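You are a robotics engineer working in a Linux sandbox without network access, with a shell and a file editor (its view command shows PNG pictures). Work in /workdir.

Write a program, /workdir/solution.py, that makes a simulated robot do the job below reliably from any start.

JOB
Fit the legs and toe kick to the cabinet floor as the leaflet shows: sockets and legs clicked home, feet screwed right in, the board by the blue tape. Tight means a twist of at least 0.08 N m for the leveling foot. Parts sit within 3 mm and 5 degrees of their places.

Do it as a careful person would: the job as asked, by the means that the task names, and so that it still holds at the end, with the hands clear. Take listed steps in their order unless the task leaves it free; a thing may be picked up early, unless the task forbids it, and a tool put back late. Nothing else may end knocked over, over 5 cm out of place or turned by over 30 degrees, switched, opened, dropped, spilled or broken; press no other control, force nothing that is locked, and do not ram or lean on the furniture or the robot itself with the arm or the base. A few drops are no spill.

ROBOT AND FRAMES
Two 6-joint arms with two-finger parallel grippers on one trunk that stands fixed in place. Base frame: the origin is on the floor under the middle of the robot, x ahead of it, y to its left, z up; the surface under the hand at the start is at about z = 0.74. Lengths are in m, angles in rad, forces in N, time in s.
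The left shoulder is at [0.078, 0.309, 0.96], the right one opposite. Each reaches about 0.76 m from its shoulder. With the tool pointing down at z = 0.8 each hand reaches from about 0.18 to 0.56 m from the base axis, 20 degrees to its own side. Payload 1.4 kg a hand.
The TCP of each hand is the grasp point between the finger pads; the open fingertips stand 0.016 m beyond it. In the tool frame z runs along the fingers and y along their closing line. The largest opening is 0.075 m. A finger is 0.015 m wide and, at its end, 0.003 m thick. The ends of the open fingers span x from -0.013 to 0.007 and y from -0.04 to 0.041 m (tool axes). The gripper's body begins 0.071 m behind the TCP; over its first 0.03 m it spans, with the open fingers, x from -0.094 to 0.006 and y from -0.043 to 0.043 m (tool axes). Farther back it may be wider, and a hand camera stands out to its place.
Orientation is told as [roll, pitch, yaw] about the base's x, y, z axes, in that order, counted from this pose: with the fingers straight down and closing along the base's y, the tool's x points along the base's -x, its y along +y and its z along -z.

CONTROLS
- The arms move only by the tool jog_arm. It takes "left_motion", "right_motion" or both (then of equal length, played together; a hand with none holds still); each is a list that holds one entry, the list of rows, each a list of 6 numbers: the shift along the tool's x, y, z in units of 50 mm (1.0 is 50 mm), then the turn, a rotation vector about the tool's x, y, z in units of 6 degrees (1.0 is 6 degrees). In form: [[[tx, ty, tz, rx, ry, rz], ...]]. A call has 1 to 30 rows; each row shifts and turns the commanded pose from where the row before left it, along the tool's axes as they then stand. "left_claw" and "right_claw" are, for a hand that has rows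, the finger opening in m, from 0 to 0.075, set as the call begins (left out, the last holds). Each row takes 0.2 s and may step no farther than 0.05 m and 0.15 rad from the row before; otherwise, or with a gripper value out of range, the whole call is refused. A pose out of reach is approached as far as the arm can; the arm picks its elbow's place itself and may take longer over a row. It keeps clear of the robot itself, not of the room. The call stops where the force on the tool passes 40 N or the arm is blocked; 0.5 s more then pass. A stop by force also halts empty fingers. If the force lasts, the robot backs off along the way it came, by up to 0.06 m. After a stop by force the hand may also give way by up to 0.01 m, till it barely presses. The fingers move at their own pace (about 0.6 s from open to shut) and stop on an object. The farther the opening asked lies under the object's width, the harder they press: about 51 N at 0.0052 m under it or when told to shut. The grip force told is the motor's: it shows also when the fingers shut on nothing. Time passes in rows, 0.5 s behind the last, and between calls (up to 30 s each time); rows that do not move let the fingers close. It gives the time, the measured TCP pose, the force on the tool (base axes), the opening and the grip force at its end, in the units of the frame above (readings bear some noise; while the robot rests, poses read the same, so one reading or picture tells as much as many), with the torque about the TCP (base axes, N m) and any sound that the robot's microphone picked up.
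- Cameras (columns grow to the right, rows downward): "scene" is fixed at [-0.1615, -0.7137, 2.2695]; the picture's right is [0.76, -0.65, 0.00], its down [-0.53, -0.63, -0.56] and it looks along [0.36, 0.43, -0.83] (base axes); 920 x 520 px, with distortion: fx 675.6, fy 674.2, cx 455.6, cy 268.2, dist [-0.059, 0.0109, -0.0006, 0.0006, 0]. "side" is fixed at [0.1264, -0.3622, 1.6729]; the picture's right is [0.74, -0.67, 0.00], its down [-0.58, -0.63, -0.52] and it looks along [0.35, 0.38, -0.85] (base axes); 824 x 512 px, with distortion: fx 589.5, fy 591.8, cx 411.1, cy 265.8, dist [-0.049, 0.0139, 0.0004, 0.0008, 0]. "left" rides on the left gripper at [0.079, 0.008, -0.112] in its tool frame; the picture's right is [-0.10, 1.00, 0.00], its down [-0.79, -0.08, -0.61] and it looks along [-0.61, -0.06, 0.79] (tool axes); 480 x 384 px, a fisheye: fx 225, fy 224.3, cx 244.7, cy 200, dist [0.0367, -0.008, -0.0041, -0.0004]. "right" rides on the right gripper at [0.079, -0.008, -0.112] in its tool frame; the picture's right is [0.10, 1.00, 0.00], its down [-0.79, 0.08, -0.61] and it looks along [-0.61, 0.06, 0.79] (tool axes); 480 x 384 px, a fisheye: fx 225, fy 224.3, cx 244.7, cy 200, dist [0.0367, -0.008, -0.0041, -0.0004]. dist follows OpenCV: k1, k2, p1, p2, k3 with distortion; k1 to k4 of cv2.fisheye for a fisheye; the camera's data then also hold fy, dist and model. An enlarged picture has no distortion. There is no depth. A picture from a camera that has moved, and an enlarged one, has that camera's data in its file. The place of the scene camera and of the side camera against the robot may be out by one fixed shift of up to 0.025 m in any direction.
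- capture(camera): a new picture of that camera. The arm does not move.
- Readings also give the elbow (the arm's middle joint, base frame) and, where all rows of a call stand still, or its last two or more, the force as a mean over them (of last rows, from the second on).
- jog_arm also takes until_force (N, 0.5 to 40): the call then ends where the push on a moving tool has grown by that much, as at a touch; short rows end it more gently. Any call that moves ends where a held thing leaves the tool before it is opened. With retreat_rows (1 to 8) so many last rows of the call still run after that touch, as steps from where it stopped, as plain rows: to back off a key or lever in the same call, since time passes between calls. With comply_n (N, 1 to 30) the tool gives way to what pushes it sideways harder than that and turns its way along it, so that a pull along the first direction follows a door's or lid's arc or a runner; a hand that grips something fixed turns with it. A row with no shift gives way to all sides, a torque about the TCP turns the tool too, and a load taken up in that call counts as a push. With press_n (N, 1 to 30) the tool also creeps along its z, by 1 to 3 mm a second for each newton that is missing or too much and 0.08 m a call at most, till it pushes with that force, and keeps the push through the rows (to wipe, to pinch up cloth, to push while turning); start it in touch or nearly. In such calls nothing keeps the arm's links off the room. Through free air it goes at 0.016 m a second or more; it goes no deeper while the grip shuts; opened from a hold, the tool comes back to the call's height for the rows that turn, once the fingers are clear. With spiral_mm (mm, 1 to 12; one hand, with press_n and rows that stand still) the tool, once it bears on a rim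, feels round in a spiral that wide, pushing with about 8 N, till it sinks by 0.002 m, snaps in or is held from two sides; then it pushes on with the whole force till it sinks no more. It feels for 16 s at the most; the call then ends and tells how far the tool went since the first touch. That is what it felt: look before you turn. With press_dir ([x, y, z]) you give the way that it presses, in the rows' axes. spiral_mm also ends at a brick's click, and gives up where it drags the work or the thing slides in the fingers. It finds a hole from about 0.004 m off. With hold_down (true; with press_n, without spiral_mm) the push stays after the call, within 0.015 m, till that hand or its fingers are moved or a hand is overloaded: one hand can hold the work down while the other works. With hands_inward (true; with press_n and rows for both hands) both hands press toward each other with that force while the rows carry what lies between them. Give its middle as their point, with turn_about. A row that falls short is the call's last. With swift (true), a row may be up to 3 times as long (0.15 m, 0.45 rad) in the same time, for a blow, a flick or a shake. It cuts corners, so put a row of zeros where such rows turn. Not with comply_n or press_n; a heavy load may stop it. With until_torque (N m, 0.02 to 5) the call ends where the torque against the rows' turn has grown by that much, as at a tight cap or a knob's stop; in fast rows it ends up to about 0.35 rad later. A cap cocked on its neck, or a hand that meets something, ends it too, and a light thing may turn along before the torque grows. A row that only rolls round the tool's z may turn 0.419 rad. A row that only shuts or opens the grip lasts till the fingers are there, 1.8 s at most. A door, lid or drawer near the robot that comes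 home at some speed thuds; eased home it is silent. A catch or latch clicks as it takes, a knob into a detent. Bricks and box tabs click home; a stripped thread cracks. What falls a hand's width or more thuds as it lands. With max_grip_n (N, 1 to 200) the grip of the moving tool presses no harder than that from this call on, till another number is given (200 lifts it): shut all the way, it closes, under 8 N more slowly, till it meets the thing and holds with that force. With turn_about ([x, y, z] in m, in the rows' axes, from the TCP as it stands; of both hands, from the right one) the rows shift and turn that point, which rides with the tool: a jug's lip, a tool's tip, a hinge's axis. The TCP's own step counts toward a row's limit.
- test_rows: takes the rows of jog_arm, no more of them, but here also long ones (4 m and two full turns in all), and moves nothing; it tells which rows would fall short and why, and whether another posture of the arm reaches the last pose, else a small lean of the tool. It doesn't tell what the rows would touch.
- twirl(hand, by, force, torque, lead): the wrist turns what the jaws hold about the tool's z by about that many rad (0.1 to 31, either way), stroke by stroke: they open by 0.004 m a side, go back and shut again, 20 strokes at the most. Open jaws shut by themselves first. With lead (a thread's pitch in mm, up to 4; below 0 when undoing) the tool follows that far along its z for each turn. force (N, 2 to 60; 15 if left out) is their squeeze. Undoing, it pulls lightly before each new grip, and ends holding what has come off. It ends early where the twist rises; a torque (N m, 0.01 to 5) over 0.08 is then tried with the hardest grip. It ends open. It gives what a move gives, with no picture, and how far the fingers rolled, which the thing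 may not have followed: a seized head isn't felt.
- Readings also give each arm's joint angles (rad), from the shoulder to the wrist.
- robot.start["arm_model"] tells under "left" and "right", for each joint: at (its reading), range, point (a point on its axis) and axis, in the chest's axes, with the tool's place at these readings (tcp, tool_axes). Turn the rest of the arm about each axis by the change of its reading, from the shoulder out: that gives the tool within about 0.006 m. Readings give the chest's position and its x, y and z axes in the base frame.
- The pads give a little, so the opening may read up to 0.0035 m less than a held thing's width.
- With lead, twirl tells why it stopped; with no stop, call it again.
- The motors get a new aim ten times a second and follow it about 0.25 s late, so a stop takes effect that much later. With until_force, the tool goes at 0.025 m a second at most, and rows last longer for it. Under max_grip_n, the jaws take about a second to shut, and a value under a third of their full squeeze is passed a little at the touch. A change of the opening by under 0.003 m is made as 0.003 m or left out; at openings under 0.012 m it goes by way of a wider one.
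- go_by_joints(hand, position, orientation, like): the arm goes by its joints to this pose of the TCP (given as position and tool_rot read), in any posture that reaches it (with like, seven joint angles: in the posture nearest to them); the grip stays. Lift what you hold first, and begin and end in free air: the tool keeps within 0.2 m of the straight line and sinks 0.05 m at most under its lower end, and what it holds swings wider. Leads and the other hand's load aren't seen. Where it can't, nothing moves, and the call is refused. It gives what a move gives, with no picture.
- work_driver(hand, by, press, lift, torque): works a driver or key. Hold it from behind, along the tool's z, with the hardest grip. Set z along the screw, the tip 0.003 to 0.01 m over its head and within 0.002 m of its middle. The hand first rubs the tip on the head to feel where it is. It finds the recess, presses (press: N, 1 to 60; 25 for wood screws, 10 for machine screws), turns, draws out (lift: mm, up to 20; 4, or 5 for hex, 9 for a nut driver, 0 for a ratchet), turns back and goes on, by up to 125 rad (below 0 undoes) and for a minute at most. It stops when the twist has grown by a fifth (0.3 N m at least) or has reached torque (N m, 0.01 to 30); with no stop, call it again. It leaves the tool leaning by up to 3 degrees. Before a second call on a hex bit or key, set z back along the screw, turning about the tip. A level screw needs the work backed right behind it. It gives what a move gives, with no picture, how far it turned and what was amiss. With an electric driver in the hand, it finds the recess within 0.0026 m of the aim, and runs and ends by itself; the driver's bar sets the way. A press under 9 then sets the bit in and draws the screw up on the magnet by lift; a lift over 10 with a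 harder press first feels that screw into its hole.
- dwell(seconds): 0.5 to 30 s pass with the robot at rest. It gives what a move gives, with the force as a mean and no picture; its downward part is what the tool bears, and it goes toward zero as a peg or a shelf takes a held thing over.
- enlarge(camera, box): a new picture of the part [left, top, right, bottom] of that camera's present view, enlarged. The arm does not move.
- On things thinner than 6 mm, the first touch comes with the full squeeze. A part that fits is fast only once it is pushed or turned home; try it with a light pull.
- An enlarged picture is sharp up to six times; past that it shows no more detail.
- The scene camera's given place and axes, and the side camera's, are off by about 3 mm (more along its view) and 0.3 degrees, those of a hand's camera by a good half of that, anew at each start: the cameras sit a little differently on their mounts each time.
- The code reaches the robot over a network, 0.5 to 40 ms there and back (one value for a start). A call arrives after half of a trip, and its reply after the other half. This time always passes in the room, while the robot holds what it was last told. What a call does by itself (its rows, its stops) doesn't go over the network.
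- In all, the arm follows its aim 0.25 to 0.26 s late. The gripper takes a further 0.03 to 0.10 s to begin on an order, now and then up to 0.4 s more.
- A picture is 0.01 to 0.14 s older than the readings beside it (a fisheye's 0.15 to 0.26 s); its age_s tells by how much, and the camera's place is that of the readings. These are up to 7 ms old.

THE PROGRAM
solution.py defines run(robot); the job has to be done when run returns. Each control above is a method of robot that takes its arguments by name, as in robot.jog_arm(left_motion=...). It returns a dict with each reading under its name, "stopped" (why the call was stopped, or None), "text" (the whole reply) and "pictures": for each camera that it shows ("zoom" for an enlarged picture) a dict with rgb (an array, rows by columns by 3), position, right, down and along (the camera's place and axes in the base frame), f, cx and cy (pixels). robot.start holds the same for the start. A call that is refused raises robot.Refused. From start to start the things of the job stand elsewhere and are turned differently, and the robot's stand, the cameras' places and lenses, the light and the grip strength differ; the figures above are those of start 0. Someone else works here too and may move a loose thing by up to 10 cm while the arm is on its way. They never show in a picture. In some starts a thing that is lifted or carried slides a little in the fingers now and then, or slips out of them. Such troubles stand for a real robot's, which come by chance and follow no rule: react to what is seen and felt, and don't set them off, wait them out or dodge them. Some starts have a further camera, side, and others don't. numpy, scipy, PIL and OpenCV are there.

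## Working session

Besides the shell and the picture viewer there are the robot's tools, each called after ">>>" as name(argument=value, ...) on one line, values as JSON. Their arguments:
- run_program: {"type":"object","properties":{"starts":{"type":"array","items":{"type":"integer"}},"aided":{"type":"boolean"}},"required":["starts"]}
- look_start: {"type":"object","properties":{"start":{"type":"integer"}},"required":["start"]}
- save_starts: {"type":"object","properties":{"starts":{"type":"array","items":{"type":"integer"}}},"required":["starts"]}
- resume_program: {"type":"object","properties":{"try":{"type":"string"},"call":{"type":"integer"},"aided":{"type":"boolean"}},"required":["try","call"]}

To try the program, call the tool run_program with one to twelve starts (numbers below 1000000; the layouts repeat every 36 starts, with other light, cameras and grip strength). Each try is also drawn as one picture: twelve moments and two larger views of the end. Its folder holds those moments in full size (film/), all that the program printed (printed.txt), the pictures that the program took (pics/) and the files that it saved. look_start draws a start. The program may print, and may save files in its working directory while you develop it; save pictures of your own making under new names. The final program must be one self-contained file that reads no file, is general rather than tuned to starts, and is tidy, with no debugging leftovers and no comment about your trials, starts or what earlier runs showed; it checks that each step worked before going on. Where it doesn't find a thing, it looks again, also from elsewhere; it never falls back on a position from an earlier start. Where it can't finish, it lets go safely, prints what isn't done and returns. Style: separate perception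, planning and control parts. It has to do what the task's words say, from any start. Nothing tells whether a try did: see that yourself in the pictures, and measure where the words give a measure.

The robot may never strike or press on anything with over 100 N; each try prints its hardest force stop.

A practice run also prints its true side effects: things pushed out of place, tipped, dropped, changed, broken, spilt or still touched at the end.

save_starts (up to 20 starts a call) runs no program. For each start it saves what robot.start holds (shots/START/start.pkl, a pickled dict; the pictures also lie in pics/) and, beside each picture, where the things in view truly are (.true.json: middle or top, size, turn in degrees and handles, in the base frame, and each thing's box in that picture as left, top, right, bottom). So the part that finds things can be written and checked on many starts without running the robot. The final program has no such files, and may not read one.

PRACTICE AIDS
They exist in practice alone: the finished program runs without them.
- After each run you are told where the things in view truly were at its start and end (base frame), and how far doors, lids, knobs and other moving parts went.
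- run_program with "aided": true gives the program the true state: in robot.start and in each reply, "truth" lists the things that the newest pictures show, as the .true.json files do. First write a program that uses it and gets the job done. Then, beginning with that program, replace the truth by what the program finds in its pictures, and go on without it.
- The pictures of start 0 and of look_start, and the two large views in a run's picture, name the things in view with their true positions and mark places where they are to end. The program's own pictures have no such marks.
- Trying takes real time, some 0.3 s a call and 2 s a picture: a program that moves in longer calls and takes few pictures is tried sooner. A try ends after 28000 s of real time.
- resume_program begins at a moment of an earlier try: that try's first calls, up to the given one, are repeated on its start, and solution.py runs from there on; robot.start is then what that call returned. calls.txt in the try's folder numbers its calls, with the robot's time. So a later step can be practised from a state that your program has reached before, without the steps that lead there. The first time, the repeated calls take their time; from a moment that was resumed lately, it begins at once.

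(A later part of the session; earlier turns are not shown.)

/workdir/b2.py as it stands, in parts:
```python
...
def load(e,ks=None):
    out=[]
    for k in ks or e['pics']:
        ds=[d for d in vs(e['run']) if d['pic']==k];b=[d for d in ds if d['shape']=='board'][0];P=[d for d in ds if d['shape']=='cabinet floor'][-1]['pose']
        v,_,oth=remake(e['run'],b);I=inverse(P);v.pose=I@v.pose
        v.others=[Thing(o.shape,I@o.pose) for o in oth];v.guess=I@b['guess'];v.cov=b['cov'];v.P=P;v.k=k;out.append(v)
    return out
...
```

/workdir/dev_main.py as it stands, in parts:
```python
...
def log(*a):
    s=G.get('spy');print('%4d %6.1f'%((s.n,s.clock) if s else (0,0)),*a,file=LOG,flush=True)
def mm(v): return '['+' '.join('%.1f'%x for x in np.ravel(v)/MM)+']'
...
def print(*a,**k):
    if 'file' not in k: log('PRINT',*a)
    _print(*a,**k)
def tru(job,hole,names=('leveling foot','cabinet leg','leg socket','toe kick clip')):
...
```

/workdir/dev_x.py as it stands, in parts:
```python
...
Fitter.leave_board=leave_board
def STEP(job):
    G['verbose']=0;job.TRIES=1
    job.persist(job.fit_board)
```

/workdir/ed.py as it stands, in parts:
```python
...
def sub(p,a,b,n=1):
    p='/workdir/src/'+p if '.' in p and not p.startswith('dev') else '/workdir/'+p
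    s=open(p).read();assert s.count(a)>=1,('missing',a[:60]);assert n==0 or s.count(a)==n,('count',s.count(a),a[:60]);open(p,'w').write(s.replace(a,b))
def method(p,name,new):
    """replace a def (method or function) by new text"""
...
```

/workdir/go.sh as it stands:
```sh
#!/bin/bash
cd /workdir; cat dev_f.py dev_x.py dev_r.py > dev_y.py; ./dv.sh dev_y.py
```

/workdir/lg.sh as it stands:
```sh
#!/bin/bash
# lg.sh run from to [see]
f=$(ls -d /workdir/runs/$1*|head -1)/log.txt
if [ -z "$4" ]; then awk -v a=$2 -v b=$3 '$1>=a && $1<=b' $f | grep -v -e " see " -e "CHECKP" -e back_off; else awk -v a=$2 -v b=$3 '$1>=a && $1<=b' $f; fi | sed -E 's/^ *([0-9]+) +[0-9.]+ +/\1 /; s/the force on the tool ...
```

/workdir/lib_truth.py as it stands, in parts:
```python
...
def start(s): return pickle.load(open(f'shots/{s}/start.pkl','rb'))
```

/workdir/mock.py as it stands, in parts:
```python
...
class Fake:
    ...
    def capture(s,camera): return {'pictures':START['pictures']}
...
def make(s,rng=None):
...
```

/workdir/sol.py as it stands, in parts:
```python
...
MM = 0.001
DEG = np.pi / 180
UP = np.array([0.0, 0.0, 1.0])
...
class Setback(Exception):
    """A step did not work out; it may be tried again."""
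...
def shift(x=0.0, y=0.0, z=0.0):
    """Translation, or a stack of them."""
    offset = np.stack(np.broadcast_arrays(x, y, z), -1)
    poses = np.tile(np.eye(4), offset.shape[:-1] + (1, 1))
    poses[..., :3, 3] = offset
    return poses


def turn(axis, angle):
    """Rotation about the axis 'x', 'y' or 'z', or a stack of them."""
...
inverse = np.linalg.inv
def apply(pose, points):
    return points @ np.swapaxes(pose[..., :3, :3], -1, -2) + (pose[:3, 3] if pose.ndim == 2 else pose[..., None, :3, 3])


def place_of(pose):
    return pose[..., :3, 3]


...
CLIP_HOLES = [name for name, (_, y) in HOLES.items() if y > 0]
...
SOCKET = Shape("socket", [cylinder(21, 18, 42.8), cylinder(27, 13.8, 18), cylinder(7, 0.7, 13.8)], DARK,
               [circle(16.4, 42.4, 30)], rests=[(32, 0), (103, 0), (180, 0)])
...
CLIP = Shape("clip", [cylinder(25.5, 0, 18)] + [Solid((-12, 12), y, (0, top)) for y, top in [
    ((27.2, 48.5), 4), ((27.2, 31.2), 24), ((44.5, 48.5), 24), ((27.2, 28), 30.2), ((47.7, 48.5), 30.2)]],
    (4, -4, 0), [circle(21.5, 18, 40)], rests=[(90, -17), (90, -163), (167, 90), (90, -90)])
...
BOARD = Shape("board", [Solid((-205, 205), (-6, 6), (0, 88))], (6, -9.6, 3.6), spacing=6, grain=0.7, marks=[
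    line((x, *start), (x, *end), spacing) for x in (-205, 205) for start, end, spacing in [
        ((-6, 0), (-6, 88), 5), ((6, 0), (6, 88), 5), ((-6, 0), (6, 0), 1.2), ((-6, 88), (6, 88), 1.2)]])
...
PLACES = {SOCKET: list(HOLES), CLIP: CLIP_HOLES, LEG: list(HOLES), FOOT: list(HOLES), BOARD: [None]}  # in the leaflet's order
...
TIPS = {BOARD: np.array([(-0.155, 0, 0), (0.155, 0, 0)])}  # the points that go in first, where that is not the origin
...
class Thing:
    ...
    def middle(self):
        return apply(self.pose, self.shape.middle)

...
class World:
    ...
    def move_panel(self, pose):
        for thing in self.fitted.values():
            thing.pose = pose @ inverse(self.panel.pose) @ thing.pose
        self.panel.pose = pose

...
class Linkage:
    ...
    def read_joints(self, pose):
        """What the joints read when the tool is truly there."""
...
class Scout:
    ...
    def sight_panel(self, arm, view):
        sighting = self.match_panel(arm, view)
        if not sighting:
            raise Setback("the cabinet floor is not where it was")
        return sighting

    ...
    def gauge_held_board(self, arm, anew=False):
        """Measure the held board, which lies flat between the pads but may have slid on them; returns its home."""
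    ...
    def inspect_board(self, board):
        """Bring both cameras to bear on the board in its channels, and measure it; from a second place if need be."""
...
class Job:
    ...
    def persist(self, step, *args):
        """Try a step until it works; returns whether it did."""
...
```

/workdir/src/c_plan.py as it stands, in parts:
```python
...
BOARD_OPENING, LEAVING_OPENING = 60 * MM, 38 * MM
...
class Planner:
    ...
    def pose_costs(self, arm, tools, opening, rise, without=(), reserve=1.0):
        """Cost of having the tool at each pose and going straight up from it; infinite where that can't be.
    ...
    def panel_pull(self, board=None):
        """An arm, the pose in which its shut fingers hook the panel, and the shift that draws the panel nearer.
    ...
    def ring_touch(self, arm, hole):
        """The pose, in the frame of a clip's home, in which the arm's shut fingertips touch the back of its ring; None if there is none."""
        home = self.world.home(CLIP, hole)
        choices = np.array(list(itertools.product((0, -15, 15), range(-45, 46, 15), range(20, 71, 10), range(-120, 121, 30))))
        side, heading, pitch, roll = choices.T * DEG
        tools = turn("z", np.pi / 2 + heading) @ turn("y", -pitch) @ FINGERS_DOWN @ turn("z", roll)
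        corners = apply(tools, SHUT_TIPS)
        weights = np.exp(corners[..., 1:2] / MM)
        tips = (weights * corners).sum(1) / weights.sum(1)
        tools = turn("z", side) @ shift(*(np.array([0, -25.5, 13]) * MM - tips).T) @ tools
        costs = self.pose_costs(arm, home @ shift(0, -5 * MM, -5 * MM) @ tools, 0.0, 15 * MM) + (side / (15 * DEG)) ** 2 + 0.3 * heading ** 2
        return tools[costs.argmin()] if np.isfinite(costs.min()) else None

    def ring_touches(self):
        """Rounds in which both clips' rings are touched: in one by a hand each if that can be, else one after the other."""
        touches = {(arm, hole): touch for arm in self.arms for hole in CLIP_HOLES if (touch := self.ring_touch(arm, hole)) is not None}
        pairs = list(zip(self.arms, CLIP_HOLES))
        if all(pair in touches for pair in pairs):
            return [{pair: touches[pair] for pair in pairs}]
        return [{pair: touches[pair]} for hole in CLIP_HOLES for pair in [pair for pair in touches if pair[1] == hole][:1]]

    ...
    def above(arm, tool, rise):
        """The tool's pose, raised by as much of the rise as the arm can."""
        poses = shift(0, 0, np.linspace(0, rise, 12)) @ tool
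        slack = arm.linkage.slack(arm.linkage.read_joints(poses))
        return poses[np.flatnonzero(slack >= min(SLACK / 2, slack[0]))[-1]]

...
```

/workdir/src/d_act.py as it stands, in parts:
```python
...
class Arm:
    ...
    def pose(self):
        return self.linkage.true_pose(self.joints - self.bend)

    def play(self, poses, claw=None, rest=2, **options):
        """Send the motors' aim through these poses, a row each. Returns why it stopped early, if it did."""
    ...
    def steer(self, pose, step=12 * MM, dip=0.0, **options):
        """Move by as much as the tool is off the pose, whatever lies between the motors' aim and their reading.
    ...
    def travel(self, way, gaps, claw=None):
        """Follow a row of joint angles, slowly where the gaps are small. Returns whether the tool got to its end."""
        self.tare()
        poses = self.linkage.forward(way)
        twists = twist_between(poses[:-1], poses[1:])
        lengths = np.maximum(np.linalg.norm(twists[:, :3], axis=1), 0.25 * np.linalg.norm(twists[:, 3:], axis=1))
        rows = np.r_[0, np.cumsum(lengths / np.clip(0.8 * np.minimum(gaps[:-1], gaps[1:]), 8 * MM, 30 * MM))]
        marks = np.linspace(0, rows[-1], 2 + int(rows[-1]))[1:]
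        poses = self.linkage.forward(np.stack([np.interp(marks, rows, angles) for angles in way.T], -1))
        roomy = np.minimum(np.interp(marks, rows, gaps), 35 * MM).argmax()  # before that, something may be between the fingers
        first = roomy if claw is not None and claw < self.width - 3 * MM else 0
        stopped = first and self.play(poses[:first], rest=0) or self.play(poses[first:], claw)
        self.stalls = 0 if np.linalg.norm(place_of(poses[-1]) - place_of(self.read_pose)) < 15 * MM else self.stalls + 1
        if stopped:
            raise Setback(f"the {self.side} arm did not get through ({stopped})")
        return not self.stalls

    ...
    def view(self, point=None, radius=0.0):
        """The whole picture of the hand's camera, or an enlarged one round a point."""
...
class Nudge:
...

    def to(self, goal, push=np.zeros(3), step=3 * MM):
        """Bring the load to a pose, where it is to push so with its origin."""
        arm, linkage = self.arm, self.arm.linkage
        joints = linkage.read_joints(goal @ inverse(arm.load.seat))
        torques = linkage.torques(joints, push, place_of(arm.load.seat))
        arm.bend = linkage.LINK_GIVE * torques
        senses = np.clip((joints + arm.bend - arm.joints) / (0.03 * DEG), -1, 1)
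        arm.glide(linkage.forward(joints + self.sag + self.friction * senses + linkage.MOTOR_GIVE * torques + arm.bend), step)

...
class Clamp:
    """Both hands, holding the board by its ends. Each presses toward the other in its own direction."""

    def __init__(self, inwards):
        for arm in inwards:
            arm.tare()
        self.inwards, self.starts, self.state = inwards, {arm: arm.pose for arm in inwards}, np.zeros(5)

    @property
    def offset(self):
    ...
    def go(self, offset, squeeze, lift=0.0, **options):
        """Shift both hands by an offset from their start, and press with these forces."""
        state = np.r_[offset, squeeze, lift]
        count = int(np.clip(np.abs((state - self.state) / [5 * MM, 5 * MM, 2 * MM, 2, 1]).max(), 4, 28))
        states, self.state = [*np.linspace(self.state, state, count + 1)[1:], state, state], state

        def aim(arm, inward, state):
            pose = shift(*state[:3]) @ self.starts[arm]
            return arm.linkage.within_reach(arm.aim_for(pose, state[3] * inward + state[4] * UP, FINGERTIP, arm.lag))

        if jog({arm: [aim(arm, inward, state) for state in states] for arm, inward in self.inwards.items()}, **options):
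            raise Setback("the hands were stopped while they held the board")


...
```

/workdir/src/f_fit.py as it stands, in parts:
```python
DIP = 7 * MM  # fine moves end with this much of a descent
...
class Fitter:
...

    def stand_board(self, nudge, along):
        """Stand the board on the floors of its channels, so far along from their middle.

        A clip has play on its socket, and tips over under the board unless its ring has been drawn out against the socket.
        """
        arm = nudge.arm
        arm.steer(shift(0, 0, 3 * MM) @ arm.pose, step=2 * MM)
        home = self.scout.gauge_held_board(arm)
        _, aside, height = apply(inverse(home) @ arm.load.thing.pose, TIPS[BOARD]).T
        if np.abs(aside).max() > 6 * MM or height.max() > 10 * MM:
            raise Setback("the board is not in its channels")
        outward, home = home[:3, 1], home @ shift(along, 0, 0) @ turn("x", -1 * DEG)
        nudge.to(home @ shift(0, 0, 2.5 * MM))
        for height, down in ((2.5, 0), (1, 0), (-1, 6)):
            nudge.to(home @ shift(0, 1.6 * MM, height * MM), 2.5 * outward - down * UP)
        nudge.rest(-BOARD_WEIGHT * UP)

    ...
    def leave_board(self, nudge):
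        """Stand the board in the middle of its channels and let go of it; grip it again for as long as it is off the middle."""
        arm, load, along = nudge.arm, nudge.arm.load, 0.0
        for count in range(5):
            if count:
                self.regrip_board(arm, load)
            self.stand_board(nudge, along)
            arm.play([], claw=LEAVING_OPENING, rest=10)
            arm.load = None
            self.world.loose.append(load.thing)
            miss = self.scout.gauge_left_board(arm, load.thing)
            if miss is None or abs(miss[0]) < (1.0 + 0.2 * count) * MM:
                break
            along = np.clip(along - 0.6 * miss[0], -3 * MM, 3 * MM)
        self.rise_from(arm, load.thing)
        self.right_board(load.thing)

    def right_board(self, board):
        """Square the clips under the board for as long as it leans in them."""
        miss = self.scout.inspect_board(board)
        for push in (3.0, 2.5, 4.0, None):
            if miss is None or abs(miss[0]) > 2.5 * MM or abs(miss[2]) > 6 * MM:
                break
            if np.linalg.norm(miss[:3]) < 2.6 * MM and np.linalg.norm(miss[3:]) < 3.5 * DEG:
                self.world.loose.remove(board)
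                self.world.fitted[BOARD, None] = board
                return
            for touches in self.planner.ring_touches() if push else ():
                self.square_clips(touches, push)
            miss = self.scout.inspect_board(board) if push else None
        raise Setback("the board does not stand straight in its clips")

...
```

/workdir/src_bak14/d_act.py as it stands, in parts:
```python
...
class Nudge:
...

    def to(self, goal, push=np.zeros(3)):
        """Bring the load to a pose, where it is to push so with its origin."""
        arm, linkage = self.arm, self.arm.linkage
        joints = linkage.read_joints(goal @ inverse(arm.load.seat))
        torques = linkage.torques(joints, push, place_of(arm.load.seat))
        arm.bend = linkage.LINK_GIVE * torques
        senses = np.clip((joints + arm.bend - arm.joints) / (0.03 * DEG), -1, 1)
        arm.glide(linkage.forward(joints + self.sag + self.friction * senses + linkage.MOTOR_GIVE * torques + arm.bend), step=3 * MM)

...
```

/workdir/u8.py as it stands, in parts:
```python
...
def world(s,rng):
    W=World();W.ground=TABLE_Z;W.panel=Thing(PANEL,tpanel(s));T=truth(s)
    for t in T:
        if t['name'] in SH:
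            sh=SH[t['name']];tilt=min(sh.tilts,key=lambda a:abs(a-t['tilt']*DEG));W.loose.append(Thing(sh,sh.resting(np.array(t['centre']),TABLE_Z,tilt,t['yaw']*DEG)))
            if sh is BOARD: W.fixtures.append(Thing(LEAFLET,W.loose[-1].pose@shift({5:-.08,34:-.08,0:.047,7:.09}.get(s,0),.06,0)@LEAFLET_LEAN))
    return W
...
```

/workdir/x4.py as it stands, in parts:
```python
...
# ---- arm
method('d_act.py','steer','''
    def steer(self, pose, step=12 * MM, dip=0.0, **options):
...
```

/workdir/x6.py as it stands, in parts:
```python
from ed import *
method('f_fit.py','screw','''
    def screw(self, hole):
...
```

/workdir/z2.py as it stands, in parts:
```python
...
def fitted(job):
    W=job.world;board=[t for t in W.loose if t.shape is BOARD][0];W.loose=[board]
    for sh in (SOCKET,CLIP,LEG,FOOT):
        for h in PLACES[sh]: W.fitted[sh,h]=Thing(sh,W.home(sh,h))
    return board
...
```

>>> resume_program(try="058_start55", call=1246, aided=true)

```text
start 55: the program ran to its end; ended at 2154 s after 204 calls; force stops 0; side effects: none; picture: runs/061_start55/film.png
truly, at the start (base frame, m): cabinet floor middle [0.431, 0.075, 0.749], turned -89.0 degrees; toe kick clip middle [0.348, -0.351, 0.755], turned -26.0 degrees; toe kick clip middle [0.591, -0.338, 0.755], turned -88.0 degrees; toe kick board middle [0.646, 0.095, 0.784], turned -90.0 degrees; leg socket middle [0.323, 0.338, 0.763], turned -90.0 degrees; cabinet leg middle [0.328, 0.425, 0.756], turned 115.0 degrees; leveling foot middle [0.322, -0.198, 0.759], turned -90.0 degrees; leg socket middle [0.408, 0.338, 0.763], turned -90.0 degrees; cabinet leg middle [0.413, 0.43, 0.756], turned -121.0 degrees; leveling foot middle [0.614, -0.217, 0.759], turned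 128.0 degrees; leg socket middle [0.493, 0.338, 0.763], turned -90.0 degrees; cabinet leg middle [0.513, 0.477, 0.756], turned -105.0 degrees; leveling foot middle [0.492, -0.198, 0.759], turned -90.0 degrees; leg socket middle [0.578, 0.338, 0.763], turned -90.0 degrees; cabinet leg middle [0.622, 0.409, 0.756], turned 136.0 degrees; leveling foot middle [0.44, -0.286, 0.759], turned 23.0 degrees
truly, at the end (base frame, m): cabinet floor middle [0.442, 0.076, 0.749], turned -93.0 degrees; toe kick clip middle [0.524, -0.084, 0.78], turned -93.0 degrees; toe kick clip middle [0.54, 0.226, 0.779], turned -93.0 degrees; toe kick board middle [0.563, 0.068, 0.809], turned -93.0 degrees; leg socket middle [0.528, 0.227, 0.767], turned -102.0 degrees; cabinet leg middle [0.512, -0.083, 0.803], turned 157.0 degrees; leveling foot middle [0.528, 0.227, 0.838], turned -82.0 degrees; leg socket middle [0.512, -0.083, 0.767], turned -152.0 degrees; cabinet leg middle [0.528, 0.227, 0.803], turned -113.0 degrees; leveling foot middle [0.372, 0.235, 0.838], turned -26.0 degrees; leg socket middle [0.356, -0.075, 0.767], turned 73.0 degrees; cabinet leg middle [0.356, -0.075, 0.803], turned 17.0 degrees; leveling foot middle [0.356, -0.075, 0.838], turned 112.0 degrees; leg socket middle [0.372, 0.235, 0.767], turned -58.0 degrees; cabinet leg middle [0.372, 0.235, 0.803], turned 8.0 degrees; leveling foot middle [0.512, -0.083, 0.838], turned 31.0 degrees
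t 2154 n 1450 fitted 14
```

```bash
cd /workdir; grep "RES\|!" runs/061_start55/log.txt | sed -E 's/^ *([0-9]+) +[0-9.]+ +//' | sort -s -k2,2; ls -l --time-style=full-iso runs/061_start55/pics | awk '{print $7}' | sort | sed -n '2p;$p'
```

```text
RES 0  w6.1 1.0 6/5/2 mv 9.4  -> 7/5/7 [4.0 4.8 -0.9][-6.2]
RES 0  w6.1 1.9 2/2/2 mv 10.3  -> 6/5/6 [2.8 4.4 -0.3][-5.5]
RES 0  w6.1 1.9 2/3/1 mv 9.7  -> 5/5/5 [2.5 4.0 -0.2][-4.7]
RES 1  w3.0 0.8 1/1/1 mv 7.0  -> 6/5/6 [2.1 4.4 -0.3][-5.5]
RES 1  w3.0 4.0 6/5/4 mv 7.7  -> 7/5/7 [2.2 5.0 -0.8][-6.6]
RES 1  w3.0 1.2 7/5/2 mv 7.5  -> 7/5/7 [2.7 5.1 -0.8][-6.8]
RES 2  w11.2 3.6 7/5/7 -> 7/5/7 [3.0 5.0 -0.3][-6.7]
RES 2  w11.2 2.9 6/5/6 -> 6/5/6 [1.5 4.6 -0.3][-5.9]
RES 2  w11.2 3.0 7/5/7 -> 7/5/7 [1.7 4.9 -0.3][-6.6]
00:00:00.000000000
00:00:00.000000000
```

View /workdir/start0/pics/000_side.png

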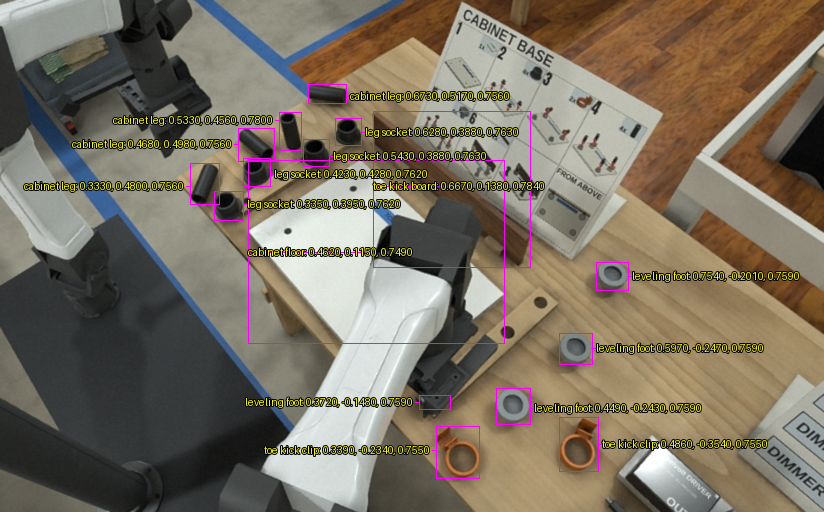

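```bash
cd /workdir && ls shots | head -3; python - <<'E'
import json,glob
f=sorted(glob.glob('shots/0/pics/*side*.true.json'))[0]
d=json.load(open(f));print(type(d),list(d)[:8] if isinstance(d,dict) else len(d))
for k,v in (d.items() if isinstance(d,dict) else []):
    if k!='things': print(k,str(v)[:900])
T=d['things'] if isinstance(d,dict) else d
seen=set()
for t in T:
    if t['name'] not in seen: seen.add(t['name']);print(str(t)[:330])
E
```

```text
0
1
10
<class 'dict'> ['time_s', 'things']
time_s 0.0
{'name': 'cabinet floor', 'centre': [0.462, 0.115, 0.749], 'size': [0.41, 0.27, 0.018], 'yaw': -92.0, 'tilt': 0, 'foot_top_z': [0.74, 0.758], 'box': [248, 160, 504, 343]}
{'name': 'toe kick clip', 'centre': [0.339, -0.234, 0.755], 'size': [0.051, 0.074, 0.03], 'yaw': -5.0, 'tilt': 0, 'foot_top_z': [0.74, 0.77], 'box': [436, 426, 479, 478]}
{'name': 'toe kick board', 'centre': [0.667, 0.138, 0.784], 'size': [0.41, 0.012, 0.088], 'yaw': -90.0, 'tilt': 0, 'foot_top_z': [0.74, 0.828], 'box': [373, 111, 530, 267]}
{'name': 'leg socket', 'centre': [0.335, 0.395, 0.762], 'size': [0.054, 0.054, 0.043], 'yaw': -5.0, 'tilt': 3, 'foot_top_z': [0.739, 0.785], 'box': [214, 191, 243, 220]}
{'name': 'cabinet leg', 'centre': [0.333, 0.48, 0.756], 'size': [0.032, 0.032, 0.08], 'yaw': -140.0, 'tilt': 90, 'foot_top_z': [0.74, 0.772], 'box': [190, 163, 219, 204]}
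{'name': 'leveling foot', 'centre': [0.372, -0.148, 0.759], 'size': [0.051, 0.051, 0.038], 'yaw': -90.0, 'tilt': 0, 'foot_top_z': [0.74, 0.778], 'box': [419, 395, 450, 409]}
```

```bash
cd /workdir && for d in runs/04[6-9]_* runs/05[0-8]_*; do if grep -q gauge_left $d/log.txt 2>/dev/null; then echo -n "$(basename $d | sed 's/_start/:/') "; grep "gauge_left_board >\|square_clips\|regrip" $d/log.txt | head -14 | sed -E 's/.*square_clips.*/SQ/; s/.*regrip.*/RG/; s/.*> None.*/None/; s/.*> \[[^ ]+ ([^ ]+) [^]]+\]\[([^ ]+) .*/\1\/\2/' | tr '\n' ' '; echo; fi; done | cut -c1-150
```

```text
052:100 4.4/-5.2 RG 4.6/-5.2 4.6/-5.5 SQ 
052:72 6.1/-8.3 RG 5.5/-7.0 5.5/-7.0 SQ 
052:77 -1.2/1.3 -1.0/1.0 
052:80 3.2/-4.5 3.2/-4.4 SQ 
052:89 -1.4/2.3 -1.5/2.5 
052:91 None None 6.6/-9.7 6.7/-9.6 SQ 1.5/-1.2 
052:93 3.7/-4.7 
056:87 6.5/-9.1 RG 6.4/-8.9 6.5/-8.7 SQ 1.8/-1.6 
058:113 2.3/-1.7 2.3/-1.5 
058:116 7.3/-10.5 7.1/-10.0 SQ 7.4/-10.2 SQ 7.7/-10.2 SQ 6.5/-8.0 7.9/-10.2 RG 7.7/-10.5 7.7/-10.3 SQ 7.5/-9.9 
058:144 2.5/-2.2 2.5/-2.2 SQ 6.2/-8.2 SQ 7.7/-10.3 SQ 7.6/-9.9 7.4/-9.5 7.2/-9.7 SQ 7.1/-9.3 SQ 6.3/-7.9 
058:172 6.3/-8.8 RG 4.6/-6.1 4.2/-5.7 SQ 9.9/-11.3 9.5/-11.7 SQ 8.9/-10.5 SQ 9.0/-10.8 SQ 8.9/-10.5 9.8/-11.4 
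058:55 6.0/-8.6 RG 5.0/-6.9 5.0/-6.8 SQ 6.6/-8.9 SQ 6.0/-7.9 SQ 5.8/-7.4 8.1/-10.9 RG 8.0/-10.9 7.5/-10.4 
058:71 3.5/-4.1 RG 1.9/-1.4 2.1/-1.5 
058:95 3.3/-4.1 RG 2.3/-1.8 2.2/-1.6 
```

```bash
cd /workdir && for s in 77 89; do echo == $s; n=$(grep "insert_board" runs/052_start$s/log.txt | tail -1 | awk '{print $1}'); ./lg.sh 052_start$s $n 9999 | tail -9 | cut -c1-150; grep "clip(" runs/052_start$s/log.txt | tail -1 | cut -c1-200;  done; awk '/def stand_board/,/def square_clips/' runs/052_start77/solution.py | tail -16; sed -n 1,60p dev_b.py | cut -c1-200
```

```text
== 77
393 go > 31.4/0N d 14.4 off[0.7 -0.3 0.1][-0.2 -0.2 0.1] F[-2. 1. -1.] T[-0.2 0.02 0.03]
394 go > 14.4/5N d 15.0 off[1.6 3.2 0.1][-0.7 -0.6 0.3] F[6. -1. -0.] T[-0.25 -0.01 -0.04]
395 go > 15.0/8N d 15.8 off[1.9 5.2 0.1][-0.3 -0.4 0.3] F[0. -1. 1.] T[-0.42 0.02 -0.1 ]
396 go > 15.8/8N d 17.1 off[2.1 5.4 0.1][-0.5 -0.5 0.2] F[2. -1. 1.] T[-0.44 0.03 -0.08]
397 go > 17.1/5N d 23.0 off[1.5 9.7 0.1][1.3 -0.7 0.4] F[3. -0. -2.] T[-0.04 -0.05 -0.08]
398 go > 23.0/10N d 33.0 off[1.5 14.6 0.0][2.7 -0.6 0.5] F[-3. 0. -1.] T[-0.24 0.01 0.01]
404 gauge_held_board > [-27.6 3.6 -0.1][5.3 2.2 0.8] F[2. -0. -4.] T:board[-28.0 116.0 63.0] t2 y0
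414 gauge_left_board > [-0.1 -1.2 -0.2][1.3 -0.0 0.0] T:board[-17.0 120.0 51.0] t7 y0
419 gauge_left_board > [-0.2 -1.0 -0.8][1.0 0.0 -0.0] T:board[-17.0 120.0 51.0] t7 y0
 270  414.5     height_of_fitted > h 0.3 T:clip(1 11 20 t1 y0) socket(1 -1 9 t1 y-50)
== 89
286 gauge_held_board > [-0.1 0.3 32.0][-0.0 0.1 0.2] F[1. 1. -2.] T:board[-0.9 116.8 85.0] t1 y1
287 go > 13.0/0N d 12.8 off[-0.2 -0.1 -0.0][0.1 -0.1 -0.1] F[-1. -0. -2.] T[-0.05 -0.04 0.02]
288 go > 33.0/0N d 32.1 off[0.7 -0.1 -0.0][0.1 -0.1 -0.2] F[-0. 0. 1.] T[-0.01 0.03 -0.02]
289 go > 32.1/5N d 32.2 off[0.0 1.7 0.0][0.2 -0.2 0.0] F[0. 1. 3.] T[0.02 0.15 0. ]
290 go > 32.2/8N d 32.5 off[0.1 1.0 0.0][0.5 -0.1 -0.2] F[1. 1. 9.] T[-0.04 0.08 0.03]
291 go > 32.5/8N d 32.6 off[-0.4 1.8 0.0][0.5 -0.1 -0.2] F[-1. -2. 8.] T[0.06 0.12 0.01]
297 gauge_held_board > [-0.3 2.9 -0.3][0.7 0.0 0.2] F[-1. -1. -3.] T:board[-0.1 118.9 53.0] t0 y0
307 gauge_left_board > [0.6 -1.4 -0.3][2.3 0.0 -0.0] T:board[0.0 121.7 51.0] t7 y0
312 gauge_left_board > [0.1 -1.5 -0.3][2.5 -0.0 -0.0] T:board[0.0 121.7 51.0] t7 y0
 212  319.1     height_of_fitted > h 1.1 T:clip(-1 12 21 t0 y0) socket(-0 1 9 t0 y-53)

        A clip has play on its socket, and tips over under the board unless its ring has been drawn out against the socket.
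        """
        arm = nudge.arm
        arm.steer(shift(0, 0, 3 * MM) @ arm.pose, step=2 * MM)
        home = self.scout.gauge_held_board(arm, watcher)
        _, aside, height = apply(inverse(home) @ arm.load.thing.pose, TIPS[BOARD]).T
        if np.abs(aside).max() > 6 * MM or height.max() > 10 * MM:
            raise Setback("the board is not in its channels")
        outward, home = home[:3, 1], home @ shift(along, 0, 0) @ turn("x", -1 * DEG)
        nudge.to(home @ shift(0, 0, 2.5 * MM))
        for height, down in ((2.5, 0), (1, 0), (-1, 6)):
            nudge.to(home @ shift(0, 1.6 * MM, height * MM), 2.5 * outward - down * UP)
        nudge.rest(-BOARD_WEIGHT * UP)

    def square_clips(self, touches, push):
@guarded
def run(robot):
    job=setup(robot);G['cap']=1100
    try:
        if job.persist(job.prepare):
            for t in job.world.loose: log(brief(t),t.ends_known)
            log('panel',mm(place_of(job.world.panel.pose)),'%.1f'%(yaw_of(job.world.panel.pose)/DEG),[mm(a.linkage.errors[8:11]) for a in job.arms],len([t for t in job.world.fixtures if t.shape is LEA
            G['verbose']=1;checkpoint(job,'room');job.TRIES=4
            globals()['CLIP_LEAD']=0.0
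            if job.persist(job.make_room) and all(job.persist(job.fit,sh,h) for sh in(SOCKET,CLIP) for h in CLIP_HOLES):
                W=job.world
                for sh in (LEG,FOOT):
                    for h in HOLES: W.fitted[sh,h]=Thing(sh,W.home(sh,h))
                job.persist(job.fit_board)
        if not job.persist(job.withdraw): job.give_up()
    finally: finish(job)
```

```bash
cd /workdir && cat ed.py; sed -n 1,25p c4.py | cut -c1-200; awk '/def route/,/def viewpoint/' src/c_plan.py; awk '/def panel_pull/,/def board_move/' src/c_plan.py | head -30
```

```text
import re
def sub(p,a,b,n=1):
    p='/workdir/src/'+p if '.' in p and not p.startswith('dev') else '/workdir/'+p
    s=open(p).read();assert s.count(a)>=1,('missing',a[:60]);assert n==0 or s.count(a)==n,('count',s.count(a),a[:60]);open(p,'w').write(s.replace(a,b))
def method(p,name,new):
    """replace a def (method or function) by new text"""
    p='/workdir/src/'+p;L=open(p).read().split('\n')
    idx=[i for i,l in enumerate(L) if re.match(r'\s*def %s\('%name,l)];assert len(idx)==1,(name,idx)
    i=idx[0];ind=len(L[i])-len(L[i].lstrip());j=i+1
    while j<len(L) and (not L[j].strip() or len(L[j])-len(L[j].lstrip())>ind): j+=1
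    while not L[j-1].strip(): j-=1
    while L[i-1].strip().startswith('@'): i-=1
    if not new.strip(): j+=1
    L[i:j]=new.strip('\n').split('\n') if new.strip() else [];open(p,'w').write('\n'.join(L))
from mock import *
for s in range(int(sys.argv[1]),36,2):
    job=make(s);P=job.planner;out=[]
    for t in job.world.loose:
        if t.shape is BOARD: continue
        a=min(job.arms,key=lambda a:np.linalg.norm(t.middle-a.linkage.base));d=np.linalg.norm((t.middle-a.linkage.base)[:2])
        if d<.6: continue
        p0=t.pose.copy();u=unit((t.middle-a.linkage.base)*[1,1,0])
        for k in range(-2,12):
            t.pose=shift(*-k*.01*u)@p0
            if np.isfinite(P.grasp_costs(a,t,squared(t),HOVER,True)).any(): break
        t.pose=p0
        if k>-2: out.append('%s t%.0f d%.0f need%d'%(t.shape.name,lean_of(p0)/DEG,d/MM,k*10))
    if out: print(s,out,flush=True)
    def route(self, arm, goal, opening):
        """Joint angles along a free way from where the arm is to the goal's joint angles, with the gaps on it."""
        linkage, start = arm.linkage, arm.joints

        def lifted(joints, rise, pull):
            pose = linkage.forward(joints)
            inward = unit((linkage.base - place_of(pose)) * [1, 1, 0])
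            for extra in np.arange(0, 0.13, 0.02):
                result = linkage.backward(shift(*(rise * UP + (pull + extra) * inward)) @ pose)
                if linkage.slack(result) > min(SLACK, linkage.slack(joints)):
                    return result
            return joints

        def weigh(vias):
            corners = np.array([start, *vias, goal])
            way = np.vstack([np.linspace(a, b, 2 + int(np.abs(b - a).max() / 0.06 + 60 * np.linalg.norm(
                place_of(linkage.forward(a)) - place_of(linkage.forward(b)))), endpoint=False) for a, b in zip(corners, corners[1:])] + [goal])
            gaps = self.clearance(arm, way, opening, load=arm.load)
            steps = np.linalg.norm(twist_between(linkage.forward(way[:-1]), linkage.forward(way[1:])) * [1, 1, 1, 0.12, 0.12, 0.12], axis=1)
            drops = np.maximum(place_of(linkage.forward(way[1:]) @ arm.load.seat)[:, 2] - TABLE_Z - 50 * MM, 0) if arm.load else 0.0
            tight = min(gaps[0] - 1.5 * MM, gaps[-1] - 1.5 * MM, 5 * MM) - gaps.min()
            return steps @ (1 + ((40 * MM - gaps[1:]) / (9 * MM)) ** 2 + drops / (12 * MM)) + (tight > 0) * (20 + 1000 * tight), way, gaps

        ways = [weigh([])]
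        if ways[0][2].min() < 35 * MM:
            lifts = [(0.02, 0), (0.045, 0), (0.08, 0), (0.13, 0), (0.08, 0.06), (0.16, 0.1)]
            ends = [[lifted(joints, *lift) for lift in lifts] for joints in (start, goal)]
            ways += [weigh([a, b]) for a, b in zip(*ends)] + [weigh([a]) for a in ends[0][:4] + ends[1][:4]]
            for _ in range(60):
                if min(way[0] for way in ways) < 20:
                    break
                a, b = (end[self.random.integers(len(lifts))] for end in ends)
                middle = np.clip((a + b) / 2 + self.random.normal(0, 0.35, 6), linkage.low(a) + SLACK, Linkage.HIGH - SLACK)
                ways.append(weigh([a, middle, b]))
        cost, way, gaps = min(ways, key=lambda way: way[0])
        if cost > 35:
            raise Setback(f"the {arm.side} arm has no free way")
        return way, gaps

    def viewpoint(self, arm, point, distance, bearing=0.0, slant=25 * DEG, roll=0.0, hiders=(), alone=True):
    def panel_pull(self, board=None):
        """An arm, the pose in which its shut fingers hook the panel, and the shift that draws the panel nearer.

        That brings the board's place well within reach, and makes room to stand a board that has to be drawn out of its stand.
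        None where the panel is near enough as it lies, or may not move any more.
        """
        panel = self.world.panel
        across = panel.pose[:3, 1]
        far = min((place_of(self.world.home(BOARD, None)) - arm.linkage.base for arm in self.arms), key=np.linalg.norm) @ across
        wanted = max(far - 0.505, 54 * MM - self.board_gap(board) if board else 0.0)
        allowed = 38 * MM - np.linalg.norm(place_of(panel.pose) - self.world.panel_origin)
        others = np.vstack([apply(thing.pose, thing.shape.edges[:, :3])
                            for thing in self.world.things([panel, *self.world.fitted.values()])])
        lengths = [length for length in np.arange(min(wanted, allowed), 8 * MM, -5 * MM)
                   if PANEL.distance(apply(inverse(shift(*-length * across) @ panel.pose), others)).min() > 8 * MM]
        best = (np.inf,)
        for arm in self.arms if lengths else ():
            bearing = np.arctan2(*(apply(panel.pose, np.array([0, 0.135, 0])) - arm.linkage.base)[1::-1])
            choices = np.array(list(itertools.product((-12, 0, 12), (145, 149, 153, 157), range(10, 56, 5), range(-90, 91, 30))))
            along, behind, pitch, roll = (choices * [MM, MM, DEG, DEG]).T
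            tips = place_of(panel.pose @ shift(along, behind, -12 * MM))
            tools = shift(*tips.T) @ turn("z", bearing) @ turn("y", -pitch) @ FINGERS_DOWN @ shift(*-FINGERTIP) @ turn("z", roll)
            costs = self.pose_costs(arm, tools, 0.0, 25 * MM) + 100 * (behind - 0.145) + (pitch / (25 * DEG)) ** 2 + 40 * np.abs(along)
            if costs.min() < best[0]:
                best = costs.min(), arm, tools[costs.argmin()], -lengths[0] * across
        return best[1:] or None

    def board_move(self, board):
```

```bash
cd /workdir && export OMP_NUM_THREADS=1 && python - <<'E'
from ed import *
sub('d_act.py','''        first = roomy if claw is not None and claw < self.width - 3 * MM else 0
''','''        first = roomy if claw is not None and (claw < self.width - 3 * MM or claw > self.width + 3 * MM and gaps[0] < 5 * MM) else 0
''')
sub('d_act.py',"# before that, something may be between the fingers","# before that, moving fingers might meet something")
sub('d_act.py','''    def to(self, goal, push=np.zeros(3), step=3 * MM):''','''    def to(self, goal, push=np.zeros(3)):''')
sub('d_act.py',"linkage.MOTOR_GIVE * torques + arm.bend), step)","linkage.MOTOR_GIVE * torques + arm.bend), step=3 * MM)")
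sub('d_act.py','''    """Both hands, holding the board by its ends. Each presses toward the other in its own direction."""''','''    """Hands that move together while the fingertips of each press on something in a direction of their own."""''')
sub('d_act.py','"the hands were stopped while they held the board"','"the hands were stopped while they pressed on something"')
sub('c_plan.py','''        costs = self.pose_costs(arm, home @ shift(0, -5 * MM, -5 * MM) @ tools, 0.0, 15 * MM) + (side / (15 * DEG)) ** 2 + 0.3 * heading ** 2
''','''        touched = [self.world.fitted.get((shape, hole)) for shape in (SOCKET, CLIP)]
        costs = (self.pose_costs(arm, home @ shift(0, -5 * MM, -7 * MM) @ tools, 0.0, 20 * MM) + (side / (15 * DEG)) ** 2 + 0.3 * heading ** 2
                 + self.pose_costs(arm, home @ shift(0, 3 * MM, -3 * MM) @ tools, 0.0, 0.0, touched))
''')
method('f_fit.py','stand_board','''
    def stand_board(self, nudge, along):
        """Stand the board on the floors of its channels, against their inner walls and so far along from their middle."""
        arm = nudge.arm
        arm.steer(shift(0, 0, 3 * MM) @ arm.pose, step=2 * MM)
        home = self.scout.gauge_held_board(arm)
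        _, aside, height = apply(inverse(home) @ arm.load.thing.pose, TIPS[BOARD]).T
        if np.abs(aside).max() > 6 * MM or height.max() > 10 * MM:
            raise Setback("the board is not in its channels")
        inward, home = -home[:3, 1], home @ shift(along, 0, 0) @ turn("x", -1 * DEG)
        nudge.to(home @ shift(0, 0, 2.5 * MM))
        for height in (2.0, 0.0):
            nudge.to(home @ shift(0, -1.2 * MM, height * MM), 1.0 * inward)
''')
method('f_fit.py','square_clips','''
    def square_clips(self, touches):
        """Stroke the clips' rings down onto their flanges while pushing them out against their sockets, and ease off.

        A clip has play on its socket, and lies tipped over under the board until its ring has been drawn out so.
        """
        for (arm, hole), touch in touches.items():
            over = self.world.home(CLIP, hole) @ shift(0, -15 * MM, 12 * MM) @ touch
            self.scout.go(arm, arm.linkage.read_joints(over), 0.0, alone=len(touches) == 1)
            for back in (8 * MM, 5 * MM):
                self.scout.sight_panel(arm, arm.view())
                arm.steer(self.world.home(CLIP, hole) @ shift(0, -back, 0) @ touch, 5 * MM, DIP)
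        outward = self.world.panel.pose[:3, 1]
        clamp = Clamp({arm: outward for arm, _ in touches})
        for ahead, depth, push, weight in ((6, 0, 3.5, 0), (6, 9, 3.5, 3), (6, 9, 3.5, 0), (5, 9, 1, 0), (1, 9, 0, 0), (-12, 8, 0, 0)):
            clamp.go((ahead * outward - depth * UP) * MM, push, -weight)
        for arm, _ in touches:
            arm.steer(self.planner.above(arm, shift(*-8 * MM * outward) @ arm.pose, 20 * MM), step=6 * MM)
''')
sub('f_fit.py','''            for touches in self.planner.ring_touches() if push else ():
                self.square_clips(touches, push)''','''            for touches in self.planner.ring_touches() if push else ():
                self.square_clips(touches)''')
sub('f_fit.py','''            arm.play([], claw=LEAVING_OPENING, rest=10)
            arm.load = None''','''            arm.play([], claw=LEAVING_OPENING, rest=10)
            arm.load = None''')
method('d_act.py','rest','')
s=open('dev_x.py').read()
a=s.index('VARS=');b=s.index('def STEP')
s=s[:a]+'''def STEP(job):
    G['verbose']=0;job.TRIES=1
    f5=Clamp.go
    def go(s,*a,**k):
        f5(s,*a,**k)
        if sys._getframe(1).f_code.co_name=='square_clips' and G.get('det',0)<12:
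            G['det']=G.get('det',0)+1;G['spy'].capture(camera='side' if 'side' in G['spy'].start['pictures'] else 'scene')
            log('TRUE',[a.force.round(0) for a in s.inwards],tru(job,None),*[tru(job,h,('toe kick clip','leveling foot')).replace('T:','') for h in CLIP_HOLES])
    Clamp.go=go
    job.persist(job.fit_board)
    b=job.world.fitted.get((BOARD,None))
    if b:
        for touches in job.planner.ring_touches(): job.fitter.square_clips(touches)
        job.scout.inspect_board(b)
'''
open('dev_x.py','w').write(s)
E
cat > c6.py <<'E'
from mock import *
for s in range(int(sys.argv[1]),36,2):
    job=make(s);P=job.planner;W=job.world;W.loose=[t for t in W.loose if t.shape is BOARD]
    pull=P.panel_pull()
    if pull: W.move_panel(shift(*pull[2])@W.panel.pose)
    W.loose=[]
    for sh,hs in PLACES.items():
        for h in hs:
            if sh is not BOARD: W.fitted[sh,h]=Thing(sh,W.home(sh,h))
    W.loose=[Thing(BOARD,W.home(BOARD,None))]
    R=P.ring_touches()
    print(s,mm(place_of(W.panel.pose)) if 0 else (place_of(W.panel.pose)[:2]/MM).round(),[[(a.side[0],h[0],round(np.arccos(-t[2,2])/DEG)) for (a,h),t in r.items()] for r in R],flush=True)
E
./go.sh; (python c6.py 0 > m0.txt & python c6.py 1 > m1.txt; wait); cat m0.txt m1.txt | sort -n | tr -d "'" | awk '{printf "%s | ", $0; if(NR%2==0) print ""}'
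```

```text
0 [443. 116.] [[(l, l, 30), (r, r, 20)]] | 1 [369. 237.] [[(l, l, 30), (r, r, 20)]] | 
2 [366.  84.] [[(l, l, 30), (r, r, 20)]] | 3 [383.  55.] [[(l, l, 30), (r, r, 30)]] | 
4 [377. 174.] [[(l, l, 30), (r, r, 20)]] | 5 [449. 119.] [[(l, l, 30), (r, r, 20)]] | 
6 [335. 173.] [[(l, l, 30), (r, r, 20)]] | 7 [379. 379.] [[(l, l, 30)], [(l, r, 20)]] | 
8 [425. 168.] [[(l, l, 30), (r, r, 20)]] | 9 [376.  76.] [[(l, l, 30), (r, r, 20)]] | 
10 [441.  13.] [[(l, l, 30), (r, r, 30)]] | 11 [380. 276.] [[(l, l, 30), (r, r, 30)]] | 
12 [435. 168.] [[(l, l, 30), (r, r, 20)]] | 13 [367.  72.] [[(l, l, 30), (r, r, 20)]] | 
14 [375. 202.] [[(l, l, 30), (r, r, 20)]] | 15 [458. 190.] [[(l, l, 30), (r, r, 20)]] | 
16 [371.  66.] [[(l, l, 30), (r, r, 20)]] | 17 [223. 473.] [[(l, l, 20)], [(l, r, 20)]] | 
18 [455. 104.] [[(l, l, 30), (r, r, 20)]] | 19 [431.  75.] [[(l, l, 30), (r, r, 20)]] | 
20 [434. 180.] [[(l, l, 30), (r, r, 20)]] | 21 [436.  77.] [[(l, l, 30), (r, r, 20)]] | 
22 [421.  59.] [[(l, l, 30), (r, r, 30)]] | 23 [440. 156.] [[(l, l, 30), (r, r, 20)]] | 
24 [438.  51.] [[(l, l, 30), (r, r, 30)]] | 25 [343. 208.] [[(l, l, 30), (r, r, 20)]] | 
26 [339.  66.] [[(l, l, 30), (r, r, 20)]] | 27 [455.  20.] [[(l, l, 30), (r, r, 30)]] | 
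28 [452. 115.] [[(l, l, 30), (r, r, 20)]] | 29 [395. 113.] [[(l, l, 30), (r, r, 20)]] | 
30 [369. 162.] [[(l, l, 30), (r, r, 20)]] | 31 [349.  85.] [[(l, l, 30), (r, r, 20)]] | 
32 [358. 203.] [[(l, l, 30), (r, r, 20)]] | 33 [382. 101.] [[(l, l, 30), (r, r, 20)]] | 
34 [384. 281.] [[(l, l, 30), (r, r, 30)]] | 35 [431.  76.] [[(l, l, 30), (r, r, 30)]] | 
```

>>> resume_program(try="058_start55", call=1246, aided=true)

```text
start 55: the program ran to its end; ended at 2102 s after 164 calls; force stops 0; side effects: none; picture: runs/062_start55/film.png
truly, at the start (base frame, m): cabinet floor middle [0.431, 0.075, 0.749], turned -89.0 degrees; toe kick clip middle [0.348, -0.351, 0.755], turned -26.0 degrees; toe kick clip middle [0.591, -0.338, 0.755], turned -88.0 degrees; toe kick board middle [0.646, 0.095, 0.784], turned -90.0 degrees; leg socket middle [0.323, 0.338, 0.763], turned -90.0 degrees; cabinet leg middle [0.328, 0.425, 0.756], turned 115.0 degrees; leveling foot middle [0.322, -0.198, 0.759], turned -90.0 degrees; leg socket middle [0.408, 0.338, 0.763], turned -90.0 degrees; cabinet leg middle [0.413, 0.43, 0.756], turned -121.0 degrees; leveling foot middle [0.614, -0.217, 0.759], turned 128.0 degrees; leg socket middle [0.493, 0.338, 0.763], turned -90.0 degrees; cabinet leg middle [0.513, 0.477, 0.756], turned -105.0 degrees; leveling foot middle [0.492, -0.198, 0.759], turned -90.0 degrees; leg socket middle [0.578, 0.338, 0.763], turned -90.0 degrees; cabinet leg middle [0.622, 0.409, 0.756], turned 136.0 degrees; leveling foot middle [0.44, -0.286, 0.759], turned 23.0 degrees
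truly, at the end (base frame, m): cabinet floor middle [0.444, 0.077, 0.749], turned -93.0 degrees; toe kick clip middle [0.525, -0.083, 0.78], turned -92.0 degrees; toe kick clip middle [0.543, 0.226, 0.779], turned -93.0 degrees; toe kick board middle [0.565, 0.071, 0.809], turned -93.0 degrees; leg socket middle [0.531, 0.227, 0.767], turned -102.0 degrees; cabinet leg middle [0.513, -0.082, 0.803], turned 157.0 degrees; leveling foot middle [0.531, 0.227, 0.838], turned -82.0 degrees; leg socket middle [0.513, -0.082, 0.767], turned -152.0 degrees; cabinet leg middle [0.531, 0.227, 0.803], turned -114.0 degrees; leveling foot middle [0.373, 0.236, 0.839], turned -26.0 degrees; leg socket middle [0.357, -0.074, 0.767], turned 73.0 degrees; cabinet leg middle [0.357, -0.074, 0.803], turned 17.0 degrees; leveling foot middle [0.357, -0.074, 0.838], turned 111.0 degrees; leg socket middle [0.375, 0.236, 0.767], turned -58.0 degrees; cabinet leg middle [0.374, 0.236, 0.804], turned 8.0 degrees; leveling foot middle [0.513, -0.082, 0.838], turned 31.0 degrees
t 2101 n 1410 fitted 15
```

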